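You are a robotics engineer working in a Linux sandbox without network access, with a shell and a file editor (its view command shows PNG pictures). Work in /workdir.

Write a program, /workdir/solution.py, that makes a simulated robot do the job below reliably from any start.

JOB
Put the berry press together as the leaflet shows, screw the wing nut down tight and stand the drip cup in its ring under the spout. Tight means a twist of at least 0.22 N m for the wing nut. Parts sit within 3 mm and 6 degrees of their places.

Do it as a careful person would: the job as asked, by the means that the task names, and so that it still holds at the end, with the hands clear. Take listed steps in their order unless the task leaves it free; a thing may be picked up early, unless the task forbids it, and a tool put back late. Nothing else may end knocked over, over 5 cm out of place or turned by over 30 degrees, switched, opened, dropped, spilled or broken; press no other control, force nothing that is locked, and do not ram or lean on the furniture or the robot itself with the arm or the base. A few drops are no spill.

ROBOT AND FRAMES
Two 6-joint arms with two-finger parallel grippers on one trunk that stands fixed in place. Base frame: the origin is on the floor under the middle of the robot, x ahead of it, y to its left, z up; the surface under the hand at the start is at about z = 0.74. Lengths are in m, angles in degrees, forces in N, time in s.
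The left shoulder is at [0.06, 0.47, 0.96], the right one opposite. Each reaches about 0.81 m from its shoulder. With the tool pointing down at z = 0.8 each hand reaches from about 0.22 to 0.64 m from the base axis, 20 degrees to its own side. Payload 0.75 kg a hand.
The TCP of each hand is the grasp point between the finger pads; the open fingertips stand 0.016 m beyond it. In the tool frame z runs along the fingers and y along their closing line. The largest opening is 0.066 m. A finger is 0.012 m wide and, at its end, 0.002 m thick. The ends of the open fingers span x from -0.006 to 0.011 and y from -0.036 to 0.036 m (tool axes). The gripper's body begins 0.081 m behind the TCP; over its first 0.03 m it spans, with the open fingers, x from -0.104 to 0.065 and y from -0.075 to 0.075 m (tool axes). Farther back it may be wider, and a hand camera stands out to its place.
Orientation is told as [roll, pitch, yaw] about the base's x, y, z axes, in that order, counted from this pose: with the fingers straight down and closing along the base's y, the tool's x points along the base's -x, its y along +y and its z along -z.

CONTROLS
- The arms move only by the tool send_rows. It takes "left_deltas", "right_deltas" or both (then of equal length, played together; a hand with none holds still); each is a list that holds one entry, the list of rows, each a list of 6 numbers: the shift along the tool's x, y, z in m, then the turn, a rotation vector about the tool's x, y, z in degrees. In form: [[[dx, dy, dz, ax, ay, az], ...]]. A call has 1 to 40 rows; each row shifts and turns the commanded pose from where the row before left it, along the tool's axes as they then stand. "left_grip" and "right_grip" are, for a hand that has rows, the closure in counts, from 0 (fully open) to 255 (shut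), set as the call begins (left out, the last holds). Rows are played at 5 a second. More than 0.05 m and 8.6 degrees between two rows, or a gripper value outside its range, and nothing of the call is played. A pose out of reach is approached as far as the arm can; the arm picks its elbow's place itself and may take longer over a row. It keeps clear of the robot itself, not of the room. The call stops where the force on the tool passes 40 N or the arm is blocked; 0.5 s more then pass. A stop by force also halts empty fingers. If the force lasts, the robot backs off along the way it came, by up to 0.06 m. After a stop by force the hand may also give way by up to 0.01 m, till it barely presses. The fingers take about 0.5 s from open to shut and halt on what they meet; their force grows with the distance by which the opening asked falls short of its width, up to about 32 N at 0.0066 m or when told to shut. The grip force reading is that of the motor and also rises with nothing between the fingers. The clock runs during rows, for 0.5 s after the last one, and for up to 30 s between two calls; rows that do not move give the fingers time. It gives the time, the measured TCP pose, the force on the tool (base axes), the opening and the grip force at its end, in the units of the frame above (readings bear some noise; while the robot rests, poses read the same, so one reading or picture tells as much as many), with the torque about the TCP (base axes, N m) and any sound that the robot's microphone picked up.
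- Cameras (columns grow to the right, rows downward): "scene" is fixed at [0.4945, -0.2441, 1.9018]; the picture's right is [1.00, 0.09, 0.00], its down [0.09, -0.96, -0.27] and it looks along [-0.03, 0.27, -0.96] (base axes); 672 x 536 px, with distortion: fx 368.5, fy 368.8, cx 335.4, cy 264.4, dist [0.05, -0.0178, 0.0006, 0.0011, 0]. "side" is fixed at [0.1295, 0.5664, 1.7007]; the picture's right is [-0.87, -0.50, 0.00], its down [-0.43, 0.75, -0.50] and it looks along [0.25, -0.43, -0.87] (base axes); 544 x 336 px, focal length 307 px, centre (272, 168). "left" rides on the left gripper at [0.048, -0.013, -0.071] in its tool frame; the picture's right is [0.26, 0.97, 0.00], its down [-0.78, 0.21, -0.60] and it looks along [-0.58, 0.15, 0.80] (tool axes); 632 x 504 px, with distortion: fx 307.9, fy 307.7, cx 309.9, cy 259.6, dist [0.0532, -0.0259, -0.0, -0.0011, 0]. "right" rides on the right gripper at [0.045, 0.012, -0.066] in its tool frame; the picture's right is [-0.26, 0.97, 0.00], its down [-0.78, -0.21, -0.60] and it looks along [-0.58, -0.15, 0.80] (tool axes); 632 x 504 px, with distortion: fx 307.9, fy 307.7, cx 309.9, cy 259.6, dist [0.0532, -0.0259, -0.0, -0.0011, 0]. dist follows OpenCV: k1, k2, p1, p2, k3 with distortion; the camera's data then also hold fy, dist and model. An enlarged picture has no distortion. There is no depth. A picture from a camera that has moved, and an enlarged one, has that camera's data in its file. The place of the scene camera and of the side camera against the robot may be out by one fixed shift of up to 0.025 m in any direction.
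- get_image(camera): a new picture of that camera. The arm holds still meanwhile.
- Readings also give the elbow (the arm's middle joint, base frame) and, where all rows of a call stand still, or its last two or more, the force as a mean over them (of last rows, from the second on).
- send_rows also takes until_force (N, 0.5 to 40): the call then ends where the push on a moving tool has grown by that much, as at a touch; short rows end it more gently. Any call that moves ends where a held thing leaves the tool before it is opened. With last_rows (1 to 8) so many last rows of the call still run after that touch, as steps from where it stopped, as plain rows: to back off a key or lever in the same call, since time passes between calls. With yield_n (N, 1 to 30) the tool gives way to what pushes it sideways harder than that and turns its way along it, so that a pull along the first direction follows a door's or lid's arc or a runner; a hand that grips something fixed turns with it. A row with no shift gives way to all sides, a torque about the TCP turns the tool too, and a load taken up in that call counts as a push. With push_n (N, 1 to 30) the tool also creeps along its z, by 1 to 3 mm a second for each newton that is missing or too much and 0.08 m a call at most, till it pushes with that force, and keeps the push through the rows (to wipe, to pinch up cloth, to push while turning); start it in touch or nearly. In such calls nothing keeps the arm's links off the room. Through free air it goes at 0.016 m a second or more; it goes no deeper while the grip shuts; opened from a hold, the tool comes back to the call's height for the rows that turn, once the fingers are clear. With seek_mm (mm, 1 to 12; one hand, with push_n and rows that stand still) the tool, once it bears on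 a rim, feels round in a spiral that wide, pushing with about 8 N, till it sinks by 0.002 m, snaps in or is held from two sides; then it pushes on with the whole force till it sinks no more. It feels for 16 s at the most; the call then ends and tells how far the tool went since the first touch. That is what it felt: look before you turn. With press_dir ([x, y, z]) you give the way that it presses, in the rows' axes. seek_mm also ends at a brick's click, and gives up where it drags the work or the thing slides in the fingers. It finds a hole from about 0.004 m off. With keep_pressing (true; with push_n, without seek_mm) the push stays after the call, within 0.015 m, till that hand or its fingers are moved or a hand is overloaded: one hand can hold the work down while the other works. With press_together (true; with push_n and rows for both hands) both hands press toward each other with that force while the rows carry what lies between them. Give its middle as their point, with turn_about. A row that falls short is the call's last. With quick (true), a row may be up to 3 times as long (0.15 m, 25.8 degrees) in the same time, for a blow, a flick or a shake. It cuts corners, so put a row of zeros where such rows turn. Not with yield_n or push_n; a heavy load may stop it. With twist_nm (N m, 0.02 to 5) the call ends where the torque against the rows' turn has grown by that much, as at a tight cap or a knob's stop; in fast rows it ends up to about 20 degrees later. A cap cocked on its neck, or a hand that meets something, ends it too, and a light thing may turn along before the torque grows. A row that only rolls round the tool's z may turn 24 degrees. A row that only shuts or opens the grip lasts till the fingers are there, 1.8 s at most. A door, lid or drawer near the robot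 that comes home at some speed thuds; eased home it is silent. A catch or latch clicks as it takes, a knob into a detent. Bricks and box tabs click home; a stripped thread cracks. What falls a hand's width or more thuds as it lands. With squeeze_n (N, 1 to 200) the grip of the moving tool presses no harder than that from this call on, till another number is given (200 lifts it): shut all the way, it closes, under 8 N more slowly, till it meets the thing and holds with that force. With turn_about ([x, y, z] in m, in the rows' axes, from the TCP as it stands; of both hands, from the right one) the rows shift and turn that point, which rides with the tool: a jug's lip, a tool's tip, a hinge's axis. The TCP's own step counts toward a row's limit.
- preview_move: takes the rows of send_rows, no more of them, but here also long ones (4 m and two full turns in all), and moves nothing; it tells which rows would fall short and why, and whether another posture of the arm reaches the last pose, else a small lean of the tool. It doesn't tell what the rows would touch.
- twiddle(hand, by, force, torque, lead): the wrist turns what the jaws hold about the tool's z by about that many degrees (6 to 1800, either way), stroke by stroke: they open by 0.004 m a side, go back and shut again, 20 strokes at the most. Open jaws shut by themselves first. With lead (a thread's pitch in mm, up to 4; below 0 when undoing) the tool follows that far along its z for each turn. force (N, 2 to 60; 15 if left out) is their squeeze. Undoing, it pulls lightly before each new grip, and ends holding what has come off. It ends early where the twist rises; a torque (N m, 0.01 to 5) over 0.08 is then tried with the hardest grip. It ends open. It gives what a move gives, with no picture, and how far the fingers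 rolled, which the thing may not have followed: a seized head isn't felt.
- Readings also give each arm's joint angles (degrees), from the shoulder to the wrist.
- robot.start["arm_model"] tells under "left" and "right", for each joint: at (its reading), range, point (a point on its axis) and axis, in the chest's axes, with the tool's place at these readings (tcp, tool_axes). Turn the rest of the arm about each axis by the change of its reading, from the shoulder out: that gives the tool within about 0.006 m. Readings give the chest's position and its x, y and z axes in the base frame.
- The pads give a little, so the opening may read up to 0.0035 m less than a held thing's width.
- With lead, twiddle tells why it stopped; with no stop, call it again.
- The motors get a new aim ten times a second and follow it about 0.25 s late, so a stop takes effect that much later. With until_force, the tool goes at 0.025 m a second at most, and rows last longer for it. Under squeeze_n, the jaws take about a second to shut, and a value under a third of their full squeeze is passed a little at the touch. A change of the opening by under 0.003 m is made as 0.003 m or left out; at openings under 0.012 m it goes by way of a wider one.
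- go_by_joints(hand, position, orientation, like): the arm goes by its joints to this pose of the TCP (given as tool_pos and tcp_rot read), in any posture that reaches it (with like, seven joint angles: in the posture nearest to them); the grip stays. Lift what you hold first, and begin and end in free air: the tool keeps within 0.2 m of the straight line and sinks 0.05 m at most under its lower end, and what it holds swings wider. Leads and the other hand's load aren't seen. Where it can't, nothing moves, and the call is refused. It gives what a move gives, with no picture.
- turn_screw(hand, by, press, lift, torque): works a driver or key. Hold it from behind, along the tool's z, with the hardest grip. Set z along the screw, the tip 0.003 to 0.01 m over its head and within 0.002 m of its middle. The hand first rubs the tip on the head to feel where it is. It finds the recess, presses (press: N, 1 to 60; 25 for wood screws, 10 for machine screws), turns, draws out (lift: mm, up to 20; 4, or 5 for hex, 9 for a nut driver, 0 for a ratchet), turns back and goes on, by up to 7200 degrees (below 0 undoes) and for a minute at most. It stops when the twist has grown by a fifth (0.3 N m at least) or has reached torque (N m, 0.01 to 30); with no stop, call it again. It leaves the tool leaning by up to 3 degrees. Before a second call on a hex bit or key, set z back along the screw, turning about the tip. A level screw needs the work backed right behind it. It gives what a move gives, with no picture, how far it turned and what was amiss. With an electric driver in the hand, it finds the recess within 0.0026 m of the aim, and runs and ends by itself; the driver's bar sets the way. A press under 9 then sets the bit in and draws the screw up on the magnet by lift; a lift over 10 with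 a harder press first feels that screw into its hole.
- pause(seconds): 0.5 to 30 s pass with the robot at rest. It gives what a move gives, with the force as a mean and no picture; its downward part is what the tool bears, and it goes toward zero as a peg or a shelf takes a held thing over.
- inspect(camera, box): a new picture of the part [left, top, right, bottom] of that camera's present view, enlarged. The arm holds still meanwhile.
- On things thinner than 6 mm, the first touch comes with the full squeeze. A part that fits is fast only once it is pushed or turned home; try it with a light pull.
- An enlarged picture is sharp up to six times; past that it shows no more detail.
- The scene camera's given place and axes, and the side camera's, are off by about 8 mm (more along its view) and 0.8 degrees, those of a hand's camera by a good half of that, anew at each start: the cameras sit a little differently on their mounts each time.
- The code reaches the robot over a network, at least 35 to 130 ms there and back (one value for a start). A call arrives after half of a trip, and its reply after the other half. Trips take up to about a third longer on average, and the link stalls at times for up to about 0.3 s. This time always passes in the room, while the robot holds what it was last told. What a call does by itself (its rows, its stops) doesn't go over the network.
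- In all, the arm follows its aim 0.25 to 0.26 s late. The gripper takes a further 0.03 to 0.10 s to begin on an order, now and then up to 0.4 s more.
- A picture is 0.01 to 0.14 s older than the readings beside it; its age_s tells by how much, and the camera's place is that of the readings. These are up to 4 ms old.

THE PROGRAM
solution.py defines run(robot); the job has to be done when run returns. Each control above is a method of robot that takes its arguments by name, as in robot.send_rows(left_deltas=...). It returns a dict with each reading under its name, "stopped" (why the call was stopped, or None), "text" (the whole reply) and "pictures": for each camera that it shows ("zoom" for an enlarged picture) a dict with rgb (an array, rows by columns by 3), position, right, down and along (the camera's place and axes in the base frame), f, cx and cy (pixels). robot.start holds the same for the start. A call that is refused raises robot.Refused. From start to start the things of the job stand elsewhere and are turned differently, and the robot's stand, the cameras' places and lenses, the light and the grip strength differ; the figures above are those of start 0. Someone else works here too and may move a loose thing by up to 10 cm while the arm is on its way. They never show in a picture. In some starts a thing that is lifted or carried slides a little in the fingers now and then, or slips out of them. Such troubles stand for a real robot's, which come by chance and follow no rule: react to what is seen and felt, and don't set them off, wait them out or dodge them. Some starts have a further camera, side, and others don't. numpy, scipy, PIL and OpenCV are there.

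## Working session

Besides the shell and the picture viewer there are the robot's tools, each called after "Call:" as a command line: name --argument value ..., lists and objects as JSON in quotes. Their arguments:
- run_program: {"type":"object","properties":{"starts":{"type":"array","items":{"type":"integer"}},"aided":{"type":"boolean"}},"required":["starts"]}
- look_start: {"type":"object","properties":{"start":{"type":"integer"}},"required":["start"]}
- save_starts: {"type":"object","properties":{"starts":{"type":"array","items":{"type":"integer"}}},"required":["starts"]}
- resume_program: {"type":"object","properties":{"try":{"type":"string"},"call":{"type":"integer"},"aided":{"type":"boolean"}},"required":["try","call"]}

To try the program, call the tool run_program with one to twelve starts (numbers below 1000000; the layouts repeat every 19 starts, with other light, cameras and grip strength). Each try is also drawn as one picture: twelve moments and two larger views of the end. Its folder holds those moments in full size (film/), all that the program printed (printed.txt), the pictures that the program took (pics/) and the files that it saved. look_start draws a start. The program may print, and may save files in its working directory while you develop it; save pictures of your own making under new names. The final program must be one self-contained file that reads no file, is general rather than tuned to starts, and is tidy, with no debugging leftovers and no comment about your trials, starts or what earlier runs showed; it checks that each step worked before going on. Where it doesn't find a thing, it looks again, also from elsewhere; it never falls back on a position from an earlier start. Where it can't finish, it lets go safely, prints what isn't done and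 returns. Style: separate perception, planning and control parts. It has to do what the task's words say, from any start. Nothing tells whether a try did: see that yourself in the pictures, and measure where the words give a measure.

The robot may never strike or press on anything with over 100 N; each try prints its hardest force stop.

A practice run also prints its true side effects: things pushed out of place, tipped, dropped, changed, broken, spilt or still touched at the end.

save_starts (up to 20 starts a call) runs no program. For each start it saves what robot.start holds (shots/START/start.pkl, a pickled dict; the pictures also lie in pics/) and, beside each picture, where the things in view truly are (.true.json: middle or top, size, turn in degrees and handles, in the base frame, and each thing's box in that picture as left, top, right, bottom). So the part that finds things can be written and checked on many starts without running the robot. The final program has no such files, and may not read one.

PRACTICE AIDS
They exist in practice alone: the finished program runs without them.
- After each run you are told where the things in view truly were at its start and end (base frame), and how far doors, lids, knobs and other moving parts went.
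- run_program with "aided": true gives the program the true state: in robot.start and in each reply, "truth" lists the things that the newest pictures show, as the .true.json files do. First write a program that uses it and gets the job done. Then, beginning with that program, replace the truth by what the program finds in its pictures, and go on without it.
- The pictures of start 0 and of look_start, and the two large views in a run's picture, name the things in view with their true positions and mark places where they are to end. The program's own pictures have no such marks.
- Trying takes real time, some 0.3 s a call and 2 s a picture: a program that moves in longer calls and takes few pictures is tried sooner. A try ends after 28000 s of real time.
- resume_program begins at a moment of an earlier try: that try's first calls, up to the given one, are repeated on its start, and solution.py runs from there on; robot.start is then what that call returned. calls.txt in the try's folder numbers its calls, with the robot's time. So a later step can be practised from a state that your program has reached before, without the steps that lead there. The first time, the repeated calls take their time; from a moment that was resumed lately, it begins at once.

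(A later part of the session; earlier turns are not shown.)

```bash
cd /workdir; wc -l src/*.py dev/*.py; grep -c . /tmp/a.txt /tmp/b.txt; grep -n -E "NONE|RELAY|^L|layout" /tmp/a.txt /tmp/b.txt | head -80
```

```text
    33 src/00_head.py
   263 src/10_geometry.py
    68 src/15_kinematics.py
   133 src/20_models.py
   325 src/30_vision.py
    28 src/32_mosaic.py
    46 src/35_calibration.py
    74 src/36_world.py
   119 src/37_detect.py
   140 src/38_eyes.py
    38 src/40_goals.py
   296 src/42_planner.py
   141 src/50_arm.py
    40 dev/armfit.py
    16 dev/armfit0.py
    57 dev/armfit2.py
    28 dev/basefit.py
     8 dev/build.py
    29 dev/bundle.py
    10 dev/colors.py
  1753 dev/core.py
    23 dev/dbg.py
    29 dev/det.py
    38 dev/dimfit.py
    33 dev/e_cal.py
    14 dev/e_mosaic.py
    32 dev/e_parts.py
    20 dev/e_step.py
    43 dev/exp.py
    31 dev/fingerfit.py
    17 dev/grid.py
    21 dev/kin.py
    25 dev/lag.py
    14 dev/lag2.py
    55 dev/lib0.py
    14 dev/mont.py
     9 dev/mos.py
    41 dev/partfit.py
    26 dev/pc.py
    22 dev/plan.py
    23 dev/reach.py
    15 dev/rect.py
    23 dev/stavefit.py
    10 dev/t.py
     7 dev/t2.py
    10 dev/tt.py
    20 dev/viz.py
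     6 dev/worlds.py
  4266 total
/tmp/a.txt:10
/tmp/b.txt:9
/tmp/a.txt:1:0 25s sieve:r 0.9 w26z15 t-30/-30 | S3:l 0.6 w14z53 t29/30 | RELAY:l 2.5 w14z53 t31/30 | S2:r 0.5 w14z53 t-20/-20 | S1:l 1.0 w14z53 t28/30 | S4:l 0.3 w14z53 t-10/-10 | S8:l 0.3 w14z53 t20/20 | S5:l 0.1 w14z53 t-10/-10 | S7:l 0.6 w14z53 t29/30 | RELAY:r 6.4 w32z32 t25/-60 | S6:r 0.7 w14z53 t-20/-20 | hoop:l 0.0 w12z9 t6/10 | press:r 0.6 w34z50 t30/30 | lower:r 0.4 w50z10 t15/30 | upper:r 0.6 w50z10 t32/30 | thrus:r 0.5 w36z10 t29/30 | wing :r 0.8 w32z15 t20/20 | drip :r 0.1 w54z24 t-8/-10
/tmp/a.txt:2:2 25s sieve:l 1.1 w26z15 t-30/-30 | S2:l 0.8 w14z53 t0/0 | S3:l 0.1 w14z53 t9/10 | S1:l 0.1 w14z53 t-10/-10 | S8:l 0.0 w14z53 t0/0 | S7:l 0.0 w14z53 t2/-0 | S4:l 0.4 w14z53 t21/20 | **stave 6 NONE [[0.65, 0.04, 0.78], [0.4, 0.24, 0.77]] | **stave 5 NONE [[0.65, 0.04, 0.78], [0.4, 0.24, 0.77]] | hoop:l 0.0 w12z9 t9/0 | press:r 2.8 w34z50 t-50/-50 | lower:r 1.9 w50z10 t40/40 | upper:r 1.9 w50z10 t40/40 | thrus:r 1.5 w36z10 t50/50 | **wing nut NONE [[0.6, -0.12, 0.76]] | drip :r 0.1 w54z24 t7/20
/tmp/a.txt:3:4 13s sieve:l 2.0 w26z15 t-40/-40 | S2:l 0.8 w14z53 t0/0 | S3:l 0.1 w14z53 t-9/-10 | S1:l 0.1 w14z53 t-10/-10 | S8:l 0.0 w14z53 t0/0 | S7:l 0.0 w14z53 t4/-0 | S6:l 0.9 w14z53 t-21/-20 | S4:l 3.0 w32z50 t31/30 | S5:l 3.4 w32z50 t-38/50 | hoop:l 0.0 w12z9 t0/-0 | press:r 2.8 w34z50 t-50/-50 | lower:r 1.3 w50z10 t35/50 | **upper spacer block NONE [[0.61, 0.03, 0.74]] | thrus:r 1.6 w36z10 t51/50 | wing :r 1.4 w32z15 t43/50 | drip :r 0.7 w54z24 t30/30
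/tmp/a.txt:4:6 20s sieve:r 1.8 w26z15 t50/50 | S2:l 0.9 w14z53 t1/0 | S3:l 0.1 w14z53 t9/10 | S1:l 0.1 w14z53 t-9/-10 | S8:l 0.0 w14z53 t1/0 | S4:l 0.0 w14z53 t2/0 | S7:l 0.1 w14z53 t10/10 | RELAY:l 3.0 w32z50 t-20/-20 | S6:l 0.1 w14z53 t10/10 | **stave 5 NONE [[0.65, 0.07, 0.78]] | hoop:l 0.0 w12z9 t5/0 | press:r 2.8 w34z50 t-50/-50 | lower:r 1.7 w50z10 t40/40 | upper:r 1.7 w50z10 t40/40 | thrus:r 1.6 w36z10 t49/50 | **wing nut NONE [[0.62, -0.09, 0.76]] | drip :r 0.3 w54z24 t20/20
/tmp/a.txt:5:8 12s sieve:r 2.0 w26z15 t-40/-40 | S3:l 6.1 w32z50 t-69/-70 | S2:r 1.9 w14z53 t-40/-40 | S8:l 1.0 w14z53 t-29/-30 | S1:r 1.7 w6z72 t40/40 | S6:l 1.4 w32z50 t-18/-20 | S4:l 0.7 w14z53 t30/30 | S7:l 1.0 w14z53 t-20/-20 | **stave 5 NONE [[0.71, 0.11, 0.78]] | hoop:l 1.0 w12z10 t26/30 | press:r 1.8 w34z50 t40/40 | lower:r 1.3 w50z10 t40/40 | upper:r 1.3 w50z10 t40/40 | thrus:r 1.3 w36z10 t39/40 | wing :r 1.6 w32z15 t40/40 | drip :r 0.2 w54z24 t-10/-10
/tmp/a.txt:6:10 16s sieve:r 1.8 w26z15 t50/50 | S2:l 0.9 w14z53 t1/0 | S3:l 0.1 w14z53 t-8/-10 | S1:l 0.1 w14z53 t-9/-10 | S8:l 0.0 w14z53 t1/0 | S4:l 0.0 w14z53 t1/0 | S7:l 2.7 w32z32 t-12/40 | RELAY:l 4.3 w32z50 t-49/40 | S6:l 0.1 w14z53 t10/10 | S5:l 3.3 w32z50 t16/60 | hoop:l 0.0 w12z9 t0/-0 | press:r 2.8 w34z50 t-50/-50 | lower:r 1.8 w50z10 t40/40 | upper:r 2.0 w50z10 t40/40 | thrus:r 1.6 w36z10 t50/50 | wing :r 2.4 w32z15 t40/40 | drip :r 0.1 w54z24 t-8/-10
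/tmp/a.txt:7:12 16s sieve:r 1.7 w26z15 t50/50 | S2:l 1.0 w14z53 t1/0 | S3:l 0.1 w14z53 t9/10 | S1:l 0.1 w14z53 t-9/-10 | S8:l 0.0 w14z53 t1/0 | S7:l 0.0 w14z53 t1/-0 | S4:l 0.0 w14z53 t2/0 | RELAY:l 2.9 w32z50 t-10/-10 | S6:l 0.0 w14z53 t0/-0 | S5:l 4.3 w32z32 t-14/70 | hoop:l 0.0 w12z9 t6/0 | press:l 1.6 w34z50 t40/40 | lower:l 0.5 w50z10 t30/30 | upper:r 1.2 w50z10 t33/50 | thrus:r 1.6 w36z10 t50/50 | **wing nut NONE [[0.65, -0.15, 0.75]] | drip :r 1.0 w54z24 t32/30
/tmp/a.txt:8:14 12s sieve:r 2.8 w26z15 t-50/-50 | S2:l 0.8 w14z53 t-9/-10 | S3:l 0.1 w14z53 t10/10 | S1:l 0.1 w14z53 t-10/-10 | S8:l 0.0 w14z53 t1/0 | S4:l 0.0 w14z53 t-1/-0 | S7:l 0.2 w14z53 t-11/-10 | S5:l 1.0 w14z53 t-30/-30 | S6:l 1.8 w6z72 t29/30 | hoop:l 0.0 w12z9 t5/10 | press:r 2.8 w34z50 t-50/-50 | lower:r 1.9 w50z10 t40/40 | **upper spacer block NONE [[0.62, 0.01, 0.74]] | thrus:r 1.5 w36z10 t50/50 | wing :r 2.1 w32z15 t38/40 | drip :r 0.1 w54z24 t-9/-10
/tmp/a.txt:9:16 13s sieve:l 0.9 w26z15 t-30/-30 | S8:l 0.0 w14z53 t0/-0 | S7:l 0.0 w14z53 t1/-0 | S1:l 0.0 w14z53 t1/-0 | S6:l 0.0 w14z53 t1/-0 | S2:l 0.0 w14z53 t2/-0 | S5:l 0.0 w14z53 t2/-0 | S3:l 0.0 w14z53 t4/-0 | S4:l 0.3 w14z53 t10/10 | hoop:l 0.0 w12z9 t9/0 | press:l 3.1 w34z50 t-50/-50 | RELAY:r 1.6 w50z9 t1/0 | lower:l 0.1 w50z9 t10/10 | **upper spacer block NONE [[0.64, 0.06, 0.74]] | RELAY:r 1.6 w36z9 t2/0 | thrus:l 0.1 w36z9 t10/10 | wing :l 0.4 w32z15 t-20/-20 | drip :l 0.7 w54z24 t20/20
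/tmp/a.txt:10:18 12s sieve:r 0.9 w26z15 t-30/-30 | S3:l 0.6 w14z53 t29/30 | S2:r 1.2 w6z72 t-21/-20 | S1:l 1.1 w14z53 t41/40 | S4:l 0.3 w14z53 t-9/-10 | S8:l 0.3 w14z53 t21/20 | S5:l 0.1 w14z53 t-10/-10 | S7:l 0.1 w14z53 t-9/-10 | S6:l 0.0 w14z53 t1/-0 | hoop:l 0.0 w12z9 t8/10 | press:r 0.6 w34z50 t30/30 | lower:r 0.5 w50z10 t30/30 | upper:r 0.5 w50z10 t30/30 | thrus:r 0.5 w36z10 t31/30 | **wing nut NONE [[0.76, -0.32, 0.75]] | drip :r 0.1 w54z24 t-8/-10
/tmp/b.txt:2:3 19s sieve:r 1.0 w26z15 t-30/-30 | S2:l 0.9 w14z53 t9/10 | S1:l 0.2 w14z53 t10/10 | S3:l 0.1 w14z53 t-10/-10 | S8:l 0.0 w14z53 t2/-0 | S7:l 0.0 w14z53 t2/-0 | S6:l 0.0 w14z53 t2/-0 | S4:l 2.9 w32z32 t-6/50 | RELAY:l 4.5 w14z53 t64/40 | S5:l 0.1 w14z53 t-10/-10 | hoop:l 0.0 w12z9 t10/-0 | press:r 0.8 w34z50 t23/30 | lower:r 0.6 w50z10 t29/30 | upper:r 0.6 w50z10 t30/30 | thrus:r 0.6 w36z10 t30/30 | wing :r 0.6 w32z15 t30/30 | drip :r 0.1 w54z24 t-8/-10
/tmp/b.txt:3:5 18s RELAY:r 3.4 w26z15 t20/20 | sieve:l 1.8 w26z15 t-40/-40 | S8:l 0.0 w14z53 t1/0 | S1:l 0.0 w14z53 t1/-0 | S2:l 0.0 w14z53 t1/-0 | S7:l 0.0 w14z53 t1/-0 | S3:l 0.0 w14z53 t2/-0 | S6:l 0.1 w14z53 t-10/-10 | S4:l 0.1 w14z53 t-10/-10 | S5:l 3.5 w32z50 t-39/50 | hoop:l 0.0 w12z9 t6/0 | press:l 0.4 w34z50 t20/20 | lower:l 0.8 w50z10 t30/30 | RELAY:r 2.7 w50z10 t40/40 | upper:l 0.1 w50z9 t10/10 | RELAY:r 1.6 w36z9 t0/0 | thrus:l 0.1 w36z9 t10/10 | RELAY:r 1.7 w32z15 t-1/0 | wing :l 0.2 w32z15 t20/20 | drip :l 2.4 w54z24 t-39/-40
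/tmp/b.txt:4:7 42s sieve:r 0.9 w26z15 t-30/-30 | S3:r 0.3 w14z53 t10/10 | S4:l 0.3 w14z53 t21/20 | S5:l 0.1 w14z53 t-9/-10 | S6:l 0.1 w14z53 t1/-0 | RELAY:l 2.8 w14z53 t-31/-30 | S2:r 0.1 w14z53 t-10/-10 | RELAY:l 4.6 w32z50 t-6/50 | S1:r 1.8 w14z53 t-30/-30 | **stave 8 NONE [[0.52, 0.07, 0.75], [0.61, 0.14, 0.75]] | **stave 7 NONE [[0.52, 0.07, 0.75], [0.61, 0.14, 0.75]] | hoop:l 0.0 w12z9 t2/10 | press:r 0.2 w34z50 t20/20 | lower:r 0.1 w50z9 t10/10 | upper:r 0.1 w50z9 t10/10 | thrus:r 0.1 w36z9 t10/10 | wing :r 0.1 w32z15 t10/10 | drip :r 0.1 w54z24 t-10/-10
/tmp/b.txt:5:9 16s sieve:r 0.9 w26z15 t-30/-30 | S4:l 1.0 w14z53 t40/40 | S5:r 0.4 w14z53 t22/20 | S3:r 1.0 w14z53 t20/20 | S2:r 3.6 w32z50 t42/40 | S6:l 2.9 w32z50 t29/30 | RELAY:l 3.6 w14z53 t48/50 | S1:r 0.0 w14z53 t0/-0 | S8:l 1.2 w14z53 t28/30 | S7:l 1.4 w6z72 t31/30 | hoop:l 0.6 w12z10 t30/30 | press:r 0.2 w34z50 t10/10 | lower:r 0.1 w50z9 t10/10 | upper:r 0.2 w50z10 t21/20 | thrus:r 0.1 w36z9 t9/10 | wing :r 0.1 w32z15 t10/10 | drip :r 0.1 w54z24 t-9/-10
/tmp/b.txt:6:11 31s sieve:r 0.9 w26z15 t-30/-30 | S4:l 1.1 w14z53 t39/40 | S3:r 1.3 w14z53 t41/40 | S5:l 2.5 w14z53 t49/50 | RELAY:l 2.1 w14z53 t31/30 | S1:r 0.0 w14z53 t0/-0 | S8:l 2.1 w14z53 t50/50 | RELAY:l 2.9 w14z53 t-20/-20 | S2:r 0.0 w14z53 t0/-0 | **stave 7 NONE [[0.59, -0.07, 0.78], [0.65, 0.01, 0.78]] | **stave 6 NONE [[0.59, -0.07, 0.78], [0.65, 0.01, 0.78]] | hoop:l 1.2 w12z10 t35/40 | press:r 0.0 w34z50 t-1/10 | lower:r 0.0 w50z9 t0/0 | upper:r 0.2 w50z10 t20/20 | thrus:r 0.0 w36z9 t1/0 | **wing nut NONE [[0.72, -0.45, 0.75]] | drip :r 0.1 w54z24 t-9/-10
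/tmp/b.txt:7:13 14s sieve:l 1.4 w26z15 t-30/-30 | S2:l 0.8 w14z53 t1/0 | S3:l 0.1 w14z53 t-9/-10 | S1:l 0.1 w14z53 t-10/-10 | S8:l 0.0 w14z53 t2/0 | S4:l 0.0 w14z53 t-1/0 | S7:l 0.1 w14z53 t-11/-10 | S6:l 0.4 w14z53 t21/20 | S5:l 0.6 w14z53 t43/-0 | hoop:l 0.3 w12z9 t13/0 | press:r 2.8 w34z50 t-50/-50 | lower:l 0.7 w50z10 t30/30 | upper:r 1.4 w50z10 t42/50 | thrus:r 1.6 w36z10 t50/50 | **wing nut NONE [[0.69, -0.18, 0.75]] | drip :r 0.1 w54z24 t-10/-10
/tmp/b.txt:8:15 15s sieve:r 0.9 w26z15 t-30/-30 | S4:l 1.0 w14z53 t40/40 | S5:l 0.8 w14z53 t31/30 | S3:r 1.3 w14z53 t-30/-30 | S6:l 2.9 w32z50 t29/30 | S2:r 3.0 w6z72 t41/40 | **stave 1 NONE [[0.59, 0.04, 0.78], [0.64, -0.06, 0.78], [0.53, 0.39, 0.78]] | S8:l 1.4 w14z53 t29/30 | S7:l 1.6 w6z72 t40/40 | hoop:l 0.6 w12z10 t27/30 | press:r 0.2 w34z50 t10/10 | lower:r 0.1 w50z9 t10/10 | upper:r 0.1 w50z9 t10/10 | thrus:r 0.1 w36z9 t10/10 | wing :r 0.1 w32z15 t10/10 | drip :r 0.1 w54z24 t-9/-10
/tmp/b.txt:9:17 15s sieve:r 0.9 w26z15 t-30/-30 | S4:l 0.6 w14z53 t28/30 | S5:r 0.3 w14z53 t19/20 | S3:r 1.2 w14z53 t38/40 | RELAY:l 3.8 w14z53 t1/0 | S2:r 2.6 w14z53 t-40/-40 | S6:l 3.1 w32z50 t40/40 | RELAY:l 3.8 w14z53 t-30/-30 | S1:r 2.0 w14z53 t-40/-40 | S8:l 2.9 w6z72 t50/50 | S7:l 3.8 w32z50 t-40/50 | hoop:l 0.4 w12z10 t22/30 | press:r 0.2 w34z50 t10/10 | lower:r 0.1 w50z9 t10/10 | upper:r 0.6 w50z10 t30/30 | thrus:r 0.1 w36z9 t9/10 | wing :r 0.1 w32z15 t11/10 | drip :r 0.2 w54z24 t20/20
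```

```bash
cd /workdir; cat src/00_head.py src/10_geometry.py src/15_kinematics.py src/20_models.py
```

```text
"""Assembles the berry press with two arms.

The program has four parts: geometry and part models, perception (model fitting in the
pictures), planning (grasps, reach, clearance, regrasps) and control (arm motion and the
steps of the leaflet). Lengths are in metres, angles in radians unless a name says degrees.
"""
import functools
import itertools
import math

import cv2
import numpy as np
from numpy.lib.stride_tricks import sliding_window_view
from scipy.linalg import block_diag
from scipy.optimize import linprog
from scipy.spatial import ConvexHull
from scipy.spatial.transform import Rotation

cv2.setNumThreads(1)

MM = 0.001
DEG = math.pi / 180
X, Y, Z = np.eye(3)
TABLE_Z = 0.74
HANDS = ("left", "right")


class Trouble(Exception):
    """A step did not work out; the caller looks again and retries or gives up."""


class Lost(Trouble):
    """A part is not where it was thought to be."""
# ======================================================================================
# Geometry
# ======================================================================================

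def unit(v):
    v = np.asarray(v, float)
    return v / (np.linalg.norm(v, axis=-1, keepdims=True) + 1e-12)


def turn(vector):
    """Rotation matrix of a rotation vector."""
    return cv2.Rodrigues(np.asarray(vector, float))[0]


def turn_vector(R):
    return Rotation.from_matrix(R).as_rotvec()


def turn_between(a, b):
    """The least rotation that takes direction a to direction b."""
    a, b = unit(a), unit(b)
    axis = np.cross(a, b)
    if np.linalg.norm(axis) < 1e-9:
        axis = np.cross(a, X if abs(a[0]) < 0.9 else Y)
    return turn(unit(axis) * angle_between(a, b))


def angle_between(a, b):
    return math.acos(np.clip(unit(a) @ unit(b), -1, 1))


def wrap(angle, period=2 * math.pi):
    return (angle + period / 2) % period - period / 2


def frame(position=(0, 0, 0), R=None):
    T = np.eye(4)
    T[:3, 3] = position
    if R is not None:
        T[:3, :3] = R
    return T


def upright(position, yaw=0.0):
    return frame(position, turn(Z * yaw))


def heading(T):
    return math.atan2(T[1, 0], T[0, 0])


def inverse(T):
    return frame(-T[:3, :3].T @ T[:3, 3], T[:3, :3].T)


def apply(T, points):
    return np.asarray(points) @ T[:3, :3].T + T[:3, 3]


def shifted(T, vector):
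    return frame(T[:3, 3] + vector, T[:3, :3])


def moved(T, step):
    """T shifted by step[:3] and turned about its own origin by step[3:] (outer axes)."""
    return frame(T[:3, 3] + step[:3], turn(step[3:]) @ T[:3, :3])


def step_between(A, B):
    """The step that moves A onto B."""
    return np.r_[B[:3, 3] - A[:3, 3], turn_vector(B[:3, :3] @ A[:3, :3].T)]


def turned_about(T, point, vector):
    R = turn(vector)
    return frame(point + R @ (T[:3, 3] - point), R @ T[:3, :3])


def spread(shift, tilt, axes=None):
    """Covariance of a step with these standard deviations along and about the given axes."""
    sigma = np.r_[np.broadcast_to(shift, 3), np.broadcast_to(tilt, 3)]
    A = np.kron(np.eye(2), np.eye(3) if axes is None else axes)
    return A @ np.diag(sigma ** 2) @ A.T


def lever(offset):
    """Matrix that takes a body's step about one point to its step about a point offset from it."""
    A = np.eye(6)
    A[:3, 3:] = np.cross(np.eye(3), offset).T
    return A


def spread_about(T, point, cov):
    """Covariance of a step of T, given that of a step of the same body about another point."""
    A = lever(T[:3, 3] - point)
    return A @ cov @ A.T


def between(A, B, stride=5 * MM):
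    """Poses on the straight way from A to B, without A."""
    step = step_between(A, B)
    count = max(1, math.ceil(np.linalg.norm(step[:3]) / stride), math.ceil(np.linalg.norm(step[3:]) * 0.12 / stride))
    return [moved(A, step * (k + 1) / count) for k in range(count)]


class Block:
    """A convex solid, given by its corners."""

    def __init__(self, corners):
        self.corners = np.asarray(corners, float)
        planes = ConvexHull(self.corners).equations
        planes = planes[np.unique(planes.round(5) + 0.0, axis=0, return_index=True)[1]]
        self.normals, self.offsets = planes[:, :3], planes[:, 3]
        self.middle = (self.corners.min(0) + self.corners.max(0)) / 2
        self.radius = np.linalg.norm(self.corners - self.middle, axis=1).max()

    def distance(self, points):
        return (points @ self.normals.T + self.offsets).max(-1)

    def blocks_view(self, points, eye):
        """Which of the segments from the points to the eye pass through the solid."""
        start = points @ self.normals.T + self.offsets
        rate = self.normals @ eye + self.offsets - start
        t = -start / np.where(np.abs(rate) < 1e-12, 1e-12, rate)
        enter = np.where(rate < 0, t, 0).max(1)
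        leave = np.where(rate >= 0, t, 1).min(1)
        return np.maximum(enter, 0) < np.minimum(leave, 1)

    def edges(self, spacing):
        """Rows of point, tangent and the normals of the two faces that meet there."""
        on = np.abs(self.corners @ self.normals.T + self.offsets) < 1e-6
        rows = []
        for i, j in itertools.combinations(range(len(self.normals)), 2):
            ends = self.corners[on[:, i] & on[:, j]]
            if len(ends) < 2:
                continue
            along = unit(np.cross(self.normals[i], self.normals[j]))
            a, b = ends[np.argmin(ends @ along)], ends[np.argmax(ends @ along)]
            count = int(np.linalg.norm(b - a) / spacing + 0.41)
            rows += [np.r_[a + (b - a) * (k + 0.5) / count, along, self.normals[i], self.normals[j]]
                     for k in range(count)]
        return np.reshape(rows, (-1, 12))

    def outline(self, eye, spacing):
        return np.zeros((0, 12))


class Tube:
    """An upright cylinder, hollow if inner > 0."""

    def __init__(self, inner, outer, low, high, x=0.0, y=0.0):
        self.inner, self.outer, self.low, self.high = inner, outer, low, high
        self.middle = np.array([x, y, (low + high) / 2])
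        self.radius = math.hypot(outer, (high - low) / 2)
        angles = np.arange(16) * math.pi / 8
        self.corners = np.array([[x + outer * math.cos(a), y + outer * math.sin(a), z]
                                 for z in (low, high) for a in angles])

    def distance(self, points):
        r = np.hypot(points[..., 0] - self.middle[0], points[..., 1] - self.middle[1])
        side = np.maximum(r - self.outer, self.inner - r) if self.inner else r - self.outer
        end = np.abs(points[..., 2] - self.middle[2]) - (self.high - self.low) / 2
        return np.where((side > 0) & (end > 0), np.hypot(side, end), np.maximum(side, end))

    def blocks_view(self, points, eye):
        ray = eye - points
        rise = np.where(np.abs(ray[:, 2]) < 1e-12, 1e-12, ray[:, 2])
        t0, t1 = (self.low - points[:, 2]) / rise, (self.high - points[:, 2]) / rise
        enter, leave = np.maximum(np.minimum(t0, t1), 0), np.minimum(np.maximum(t0, t1), 1)
        start, flat = points[:, :2] - self.middle[:2], ray[:, :2]
        nearest = np.clip(-(start * flat).sum(1) / ((flat ** 2).sum(1) + 1e-18), enter, leave)
        r_enter, r_leave, r_least = (np.linalg.norm(start + flat * t[:, None], axis=1)
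                                     for t in (enter, leave, nearest))
        return (enter < leave) & (r_least < self.outer) & (np.maximum(r_enter, r_leave) > self.inner)

    def edges(self, spacing):
        rows = []
        for radius, outward in ((self.outer, 1), (self.inner, -1)):
            count = int(2 * math.pi * radius / spacing + 0.41)
            angles = (np.arange(count) + 0.5) * 2 * math.pi / max(count, 1)
            radial = np.c_[np.cos(angles), np.sin(angles), np.zeros(count)]
            for z, up in ((self.high, 1), (self.low, -1)):
                rows.append(np.c_[radial * radius + [*self.middle[:2], z], np.cross(Z, radial),
                                  np.tile(Z * up, (count, 1)), radial * outward])
        return np.vstack(rows)

    def outline(self, eye, spacing):
        """The two straight lines along which the wall turns away from the eye."""
        to_eye = eye[:2] - self.middle[:2]
        count = int((self.high - self.low) / spacing + 0.41)
        if np.linalg.norm(to_eye) < 1.05 * self.outer or not count:
            return np.zeros((0, 12))
        rows = []
        for side in (-1, 1):
            a = math.atan2(to_eye[1], to_eye[0]) + side * math.acos(self.outer / np.linalg.norm(to_eye))
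            radial, front, back = ([math.cos(b), math.sin(b), 0] for b in (a, a - side * 0.6, a + side * 0.6))
            line = np.tile(np.r_[self.middle + np.multiply(radial, self.outer), Z, front, back], (count, 1))
            line[:, 2] = self.low + (np.arange(count) + 0.5) / count * (self.high - self.low)
            rows.append(line)
        return np.vstack(rows)


def box(xs, ys, zs, yaw=0.0):
    """A block between the given bounds (in mm), turned about z."""
    return Block(np.array(list(itertools.product(xs, ys, zs))) * MM @ turn(Z * yaw).T)


def tube(inner, outer, low, high, x=0.0, y=0.0):
    """A tube with its sizes in mm."""
    return Tube(inner * MM, outer * MM, low * MM, high * MM, x * MM, y * MM)


class Shape:
    """A rigid body made of coloured blocks and tubes, with sample points along its edges.

    groups maps a colour class to its solids; those under None only hide things.
    keep, a function of points in mm, picks the edge points that are worth fitting.
    """

    def __init__(self, groups, spacing=3 * MM, keep=None):
        self.groups, self.spacing, self.keep = groups, spacing, keep
        self.colours = [name for name in groups if name]
        self.solids = [solid for group in groups.values() for solid in group]
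        self.corners = np.vstack([solid.corners for solid in self.solids])
        self.middle = (self.corners.min(0) + self.corners.max(0)) / 2
        self.radius = np.linalg.norm(self.corners - self.middle, axis=1).max()
        self.fixed_edges = self._exposed(lambda solid: solid.edges(spacing))

    def _exposed(self, sample):
        """Sampled edge points that no other solid covers, each with its colour's index."""
        found = [(sample(solid), k) for k, name in enumerate(self.colours) for solid in self.groups[name]]
        rows = np.vstack([np.zeros((0, 13))] + [np.c_[part, np.full(len(part), k)] for part, k in found])
        if self.keep is not None:
            rows = rows[self.keep(rows[:, :3] / MM)]
        if not len(rows):
            return rows
        faces = rows[:, 6:9], rows[:, 9:12]
        probes = [rows[:, :3] + 0.4 * MM * a - 0.1 * MM * unit(b - a * (a * b).sum(1)[:, None])
                  for a, b in (faces, faces[::-1])]
        return rows[self.distance(np.array(probes)).min(0) > 0]

    def distance(self, points):
        return np.min([solid.distance(points) for solid in self.solids], axis=0)

    def edges(self, eye):
        return np.vstack([self.fixed_edges, self._exposed(lambda solid: solid.outline(eye, self.spacing))])

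    def blocks_view(self, points, eye):
        hidden = np.zeros(len(points), bool)
        ray = eye - points
        length = (ray ** 2).sum(1)
        for solid in (self.solids if passes_near(points, ray, length, self).any() else ()):
            near = ~hidden & passes_near(points, ray, length, solid)
            if near.any():
                hidden[near] = solid.blocks_view(points[near], eye)
        return hidden


def passes_near(points, ray, length, body):
    """Which segments cross the sphere round a solid or shape."""
    offset = body.middle - points
    t = np.clip((offset * ray).sum(1) / length, 0, 1)
    return ((offset - ray * t[:, None]) ** 2).sum(1) < body.radius ** 2
TOOL_DOWN = np.diag([-1.0, 1.0, -1.0])
JOINT_READINGS = [0, 1, 3, 4, 5, 6]


def tool_frame(position, degrees):
    return frame(position, Rotation.from_euler("xyz", degrees, degrees=True).as_matrix() @ TOOL_DOWN)


class Kinematics:
    """Closed-form kinematics of one arm, measured from the robot's arm model.

    All joint angles are counted so that both arms have the same formulas.
    """

    def __init__(self, model, chest):
        points, axes = np.array(model["point"]), np.array(model["axis"])
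        side = np.sign(axes[0, 2])
        self.signs = np.array([side, 1, 1, side, 1, side])
        self.shoulder = points[1] + np.round(chest, 3)
        upper, lower = points[3] - points[1], points[5] - points[3]
        self.upper, self.lower = np.linalg.norm(upper), np.linalg.norm(lower)
        self.hand = np.linalg.norm(np.array(model["tcp"]) - points[5])
        self.bend = self.joints(model["at"])[2] - angle_between(upper, lower)
        limits = np.sort(np.array(model["range"])[JOINT_READINGS] * self.signs[:, None], axis=1) * DEG
        self.low, self.high = limits[:, 0].copy(), limits[:, 1].copy()
        self.low[2], self.low[4] = self.bend + 8 * DEG, 8 * DEG

    def joints(self, reading):
        return np.array(reading, float)[JOINT_READINGS] * self.signs * DEG

    def chain(self, q):
        """Tool pose, with a point on each joint's axis and the axes."""
        R = turn(Z * q[0])
        elbow = self.shoulder + R @ [math.sin(q[1] + self.bend), 0, math.cos(q[1] + self.bend)] * self.upper
        forearm = R @ turn(Y * (q[1] + q[2]))
        wrist = elbow + forearm[:, 2] * self.lower
        rolled = forearm @ turn(Z * q[3])
        tool = rolled @ turn(Y * q[4]) @ turn(Z * q[5])
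        points = np.array([self.shoulder, self.shoulder, elbow, wrist, wrist, wrist])
        axes = np.array([Z, R[:, 1], R[:, 1], forearm[:, 2], rolled[:, 1], tool[:, 2]])
        return frame(wrist + tool[:, 2] * self.hand, tool), points, axes

    def forward(self, q):
        return self.chain(q)[0]

    def jacobian(self, q):
        T, points, axes = self.chain(q)
        return np.c_[np.cross(axes, T[:3, 3] - points), axes].T

    def solve(self, T):
        """Joint angles (elbow up) for one pose or a stack; nan where the wrist is out of reach."""
        offset = T[..., :3, 3] - T[..., :3, 2] * self.hand - self.shoulder
        swing = np.arctan2(offset[..., 1], offset[..., 0])
        out, span = np.hypot(offset[..., 0], offset[..., 1]), np.linalg.norm(offset, axis=-1)
        cosine = (span ** 2 - self.upper ** 2 - self.lower ** 2) / (2 * self.upper * self.lower)
        fold = np.arccos(np.where(np.abs(cosine) <= 1, cosine, np.nan))
        lean = np.arctan2(out, offset[..., 2]) - np.arctan2(self.lower * np.sin(fold),
                                                             self.upper + self.lower * np.cos(fold))
        cs, ss, cp, sp = np.cos(swing), np.sin(swing), np.cos(lean + fold), np.sin(lean + fold)
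        forearm = np.stack([np.stack([cs * cp, ss * cp, -sp], -1), np.stack([-ss, cs, 0 * cs], -1),
                            np.stack([cs * sp, ss * sp, cp], -1)], -2)
        W = forearm @ T[..., :3, :3]
        return np.stack([swing, lean - self.bend, fold + self.bend, np.arctan2(W[..., 1, 2], W[..., 0, 2]),
                         np.arccos(np.clip(W[..., 2, 2], -1, 1)), np.arctan2(W[..., 2, 1], -W[..., 2, 0])], -1)

    def margin(self, q):
        """Least distance of any joint from its limit; -1 for a pose out of reach."""
        return np.nan_to_num(np.minimum(q - self.low, self.high - q).min(-1), nan=-1.0)
# ======================================================================================
# Models of the press, its parts and the gripper (sizes in mm, as the cameras see them)
# ======================================================================================

# The press frame lies on the table under the spindle, with x toward the spout.
POCKET_RADIUS, POCKET_TOP, DISH_FLOOR = 54.5 * MM, 90 * MM, 76 * MM
SPINDLE_TOP, RING_X, BOARD_TOP = 205 * MM, 132 * MM, 19 * MM
SHOULDER = 62 * MM  # the height on a stave at which the hoop rests


def press_shape():
    red = [tube(84.9, 88.8, 79, 93.6), tube(0, 86, 72, 76),
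           box((87, 110.3), (11, 14), (72.5, 87.2)), box((87, 110.3), (-14, -11), (72.5, 87.2))]
    for k in range(8):
        red += [box(xs, ys, (76, 90), k * math.pi / 4)
                for xs, ys in (((43.9, 47.8), (-19.5, 19.5)), ((61.2, 65.1), (-19.5, 19.5)),
                               ((47.8, 61.2), (15.6, 19.5)), ((47.8, 61.2), (-19.5, -15.6)))]
    steel = [tube(0, 8.4, 120, 205), tube(27, 32, 19, 23.8, 132)]

    def keep(p):
        at_spout = (p[:, 0] > 80) & (p[:, 0] < 89) & (np.abs(p[:, 1]) < 16)
        return ~at_spout & (np.abs(p[:, 2] - 120) > 1) & (np.abs(p[:, 2] - 72) > 0.2)

    return Shape({"red": red, "steel": steel, "wood": [box((-95.3, 178), (-103.4, 103.4), (0, 19))],
                  None: [tube(0, 8.4, 76, 121)]}, 4 * MM, keep)


PRESS = press_shape()
PRESS_BULK = Shape({None: [box((-95, 178), (-103, 103), (0, 19)), tube(0, 66, 19, 70), tube(0, 89, 68, 76),
                           tube(84, 89, 70, 94), tube(44, 68, 70, 90), box((85, 111), (-14, 14), (70, 88)),
                           tube(0, 8, 70, 205), tube(27, 32, 19, 24, 132)]})


RACK = Shape({"tray": [box((-127, 127), (-160, 160), (0, 8))]
              + [box((-75, 75), (y - 4, y + 4), (8, 18)) for y in (43.5, 113)]
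              + [box((x - 20.5, x + 20.5), (y - 11.8, y + 11.8), (8, 20))
                 for x in (-93, -31, 31, 93) for y in (-55.5, -125.3)]}, 6 * MM)
TRAY = Shape({"tray": [box((-124, 124), (-160, 160), (0, 8))], None: [tube(0, 13, 8, 16, 87, 5)]}, 6 * MM)
LEAFLET = Shape({"paper": [Block(np.array([(x, y + back, z) for x in (-210, 210) for y, z in ((0, 1), (150, 261))
                                           for back in (0, 4)]) * MM)],
                 None: [box((-210, 210), (4, 190), (0, 3))]}, 8 * MM, lambda p: p[:, 2] < 130)


def stave_shape():
    tongue = [(x * a, y * b, z) for a, b, z in ((3, 16, 61), (3, 16, 76), (1, 14, 78))
              for x in (-1, 1) for y in (-1, 1)]
    return Shape({"wood": [box((-7, 7), (-16, 16), (0, 62)), Block(np.array(tongue) * MM)]}, 2 * MM)


def barred(colour, ring, xs, half_width, zs):
    """A ring with two opposite bars along x."""
    bars = [box(np.multiply(xs, side), (-half_width, half_width), zs) for side in (-1, 1)]
    return Shape({colour: [ring] + bars}, 2.5 * MM)


class Kind:
    """A sort of part. Its frame lies in the middle of its foot, with z up as it is built in.

    pinches lists where the finger pads may take it: (point in mm, closing direction in
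    degrees or None for any, width in mm, extra cost). fold is its symmetry about z, 0 if round.
    """

    def __init__(self, name, count, fold, shape, pinches, leans=()):
        self.name, self.count, self.fold, self.shape, self.pinches = name, count, fold, shape, pinches
        self.turns = np.array([upright((0, 0, 0), yaw * DEG) for yaw in range(0, 360, 180 if fold else 15)])
        self.postures = [[turn(Z * yaw * DEG) for yaw in (range(0, 180, 12) if fold else [0])]]
        self.postures += [[turn(Z * yaw * DEG) @ turn(lean * DEG) for yaw in range(0, 360, 12)] for lean in leans]
        self.height = shape.corners[:, 2].max()
        self.radius = np.hypot(*shape.corners[:, :2].T).max()
        self.colour = shape.colours[0]
        self.points = np.vstack([shape.corners] + [solid.edges(9 * MM)[:, :3] for solid in shape.solids])


SIEVE = Kind("sieve disc", 1, 0, Shape({"steel": [tube(0, 42, 2.9, 3), tube(7.6, 13, 2.95, 22)]}, 2.5 * MM),
             [((0, 0, 15), None, 26, 0)])
STAVE = Kind("stave", 8, 2, stave_shape(),
             [((0, 0, 53), 0, 14, 0), ((0, 0, 36), 0, 14, 0.3), ((0, 0, 72), 0, 6, 0.6),
              ((0, 0, 50), 90, 32, 1.0), ((0, 0, 32), 90, 32, 1.3)],
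             leans=(90 * Y, 70 * Y, 50 * Y, 90 * X, 68 * X))
HOOP = Kind("hoop", 1, 2, barred("steel", tube(60.3, 64.5, 0, 13.5), (63, 87.3), 6, (1, 12.5)),
            [((77, 0, 8), 90, 12, 0), ((-77, 0, 8), 90, 12, 0)])
LUGS = Shape({"steel": HOOP.shape.solids[1:]}, 2.5 * MM, lambda p: np.abs(p[:, 0]) > 66)
PLATE = Kind("press plate", 1, 0, Shape({"wood": [tube(0, 44, 0, 14), tube(8, 17, 13, 60)]}, 2.5 * MM),
             [((0, 0, 50), None, 34, 0)])
SPACER = Kind("spacer block", 2, 0, Shape({"brown": [tube(8.3, 25, 0, 10.5)]}, 2 * MM), [((0, 0, 8.5), None, 50, 0)])
WASHER = Kind("thrust washer", 1, 0, Shape({"brass": [tube(8.3, 18, 0, 8)]}, 2 * MM), [((0, 0, 7), None, 36, 0)])
NUT = Kind("wing nut", 1, 2, barred("black", tube(8, 16, 0, 24), (14, 46), 5.2, (8.2, 22.4)),
           [((0, 0, 15), 90, 32, 0)])
CUP = Kind("drip cup", 1, 0, Shape({"pale": [tube(23.4, 27, 0, 33.5), tube(0, 24, 0, 3)]}, 2.5 * MM),
           [((0, 0, 24), None, 54, 0)])
KINDS = (SIEVE, STAVE, HOOP, PLATE, SPACER, WASHER, NUT, CUP)

# The gripper, in the tool frame. PAD is the middle of the patch that holds a part.
PAD = np.array([3.5, 0, 9]) * MM
FULL_OPENING = 66 * MM


def finger_blocks(opening, side):
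    """The wedge at the end of a finger and the thick part behind it."""
    def block(*levels):
        return Block(np.array([(x, side * (opening / MM / 2 + y), z) for xs, ys, z in levels
                               for x in xs for y in ys]) * MM)
    knee = ((-19.9, 18.9), (5.1, 24.5), -36)
    return block(((-1.2, 8.5), (0, 1.7), 16), knee), block(knee, ((-27, 29), (6, 26.5), -44), ((-27, 29), (7, 26.5), -74))


@functools.lru_cache(maxsize=64)
def fingers(opening_mm):
    """Both fingers at an opening, for finding them in a picture and for what they hide."""
    wedges, stems = zip(*(finger_blocks(opening_mm * MM, side) for side in (-1, 1)))
    return Shape({"black": list(wedges), None: list(stems)}, 1.5 * MM, lambda p: p[:, 2] > -22)


@functools.lru_cache(maxsize=256)
def hand_balls(opening_mm):
    """Balls that stand for the whole hand in clearance checks: middles and radii."""
    def lattice(xs, ys, zs, radius):
        return [(*point, radius) for point in itertools.product(xs, ys, zs)]

    balls = []
    for z in (16, 12, 7, 1, -6, -14, -23, -33, -44, -56, -68):
        x0, x1, y0, y1 = (np.interp(-z, (-16, 36, 46, 74), values) for values in
                          ((-1.2, -19.9, -27, -27), (8.5, 18.9, 28, 28), (0, 5.1, 6, 7), (1.7, 24.5, 26, 26)))
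        radius = (16 - z) * 0.05
        ys = np.linspace(y0 + radius / 2, y1 - radius / 2, 2 if z > -10 else 3) + opening_mm / 2
        balls += lattice(np.linspace(x0 + radius / 2, x1 - radius / 2, 3 if z > -10 else 5), [*ys, *-ys], [z], radius)
    balls += lattice((-11, 11), np.linspace(-66, 66, 10), (-88,), 18)
    balls += lattice((-22, 22), (-12, 12), (-100, -122), 20)
    balls += lattice((34, 53), (-12, 12), (-82,), 17)
    balls += lattice((-58, -78, -98), (-12, 12), (-122,), 26)
    balls += lattice((0,), (0,), (-150, -175, -200), 42)
    balls = np.array(balls) * MM
    return balls[:, :3], balls[:, 3]
```

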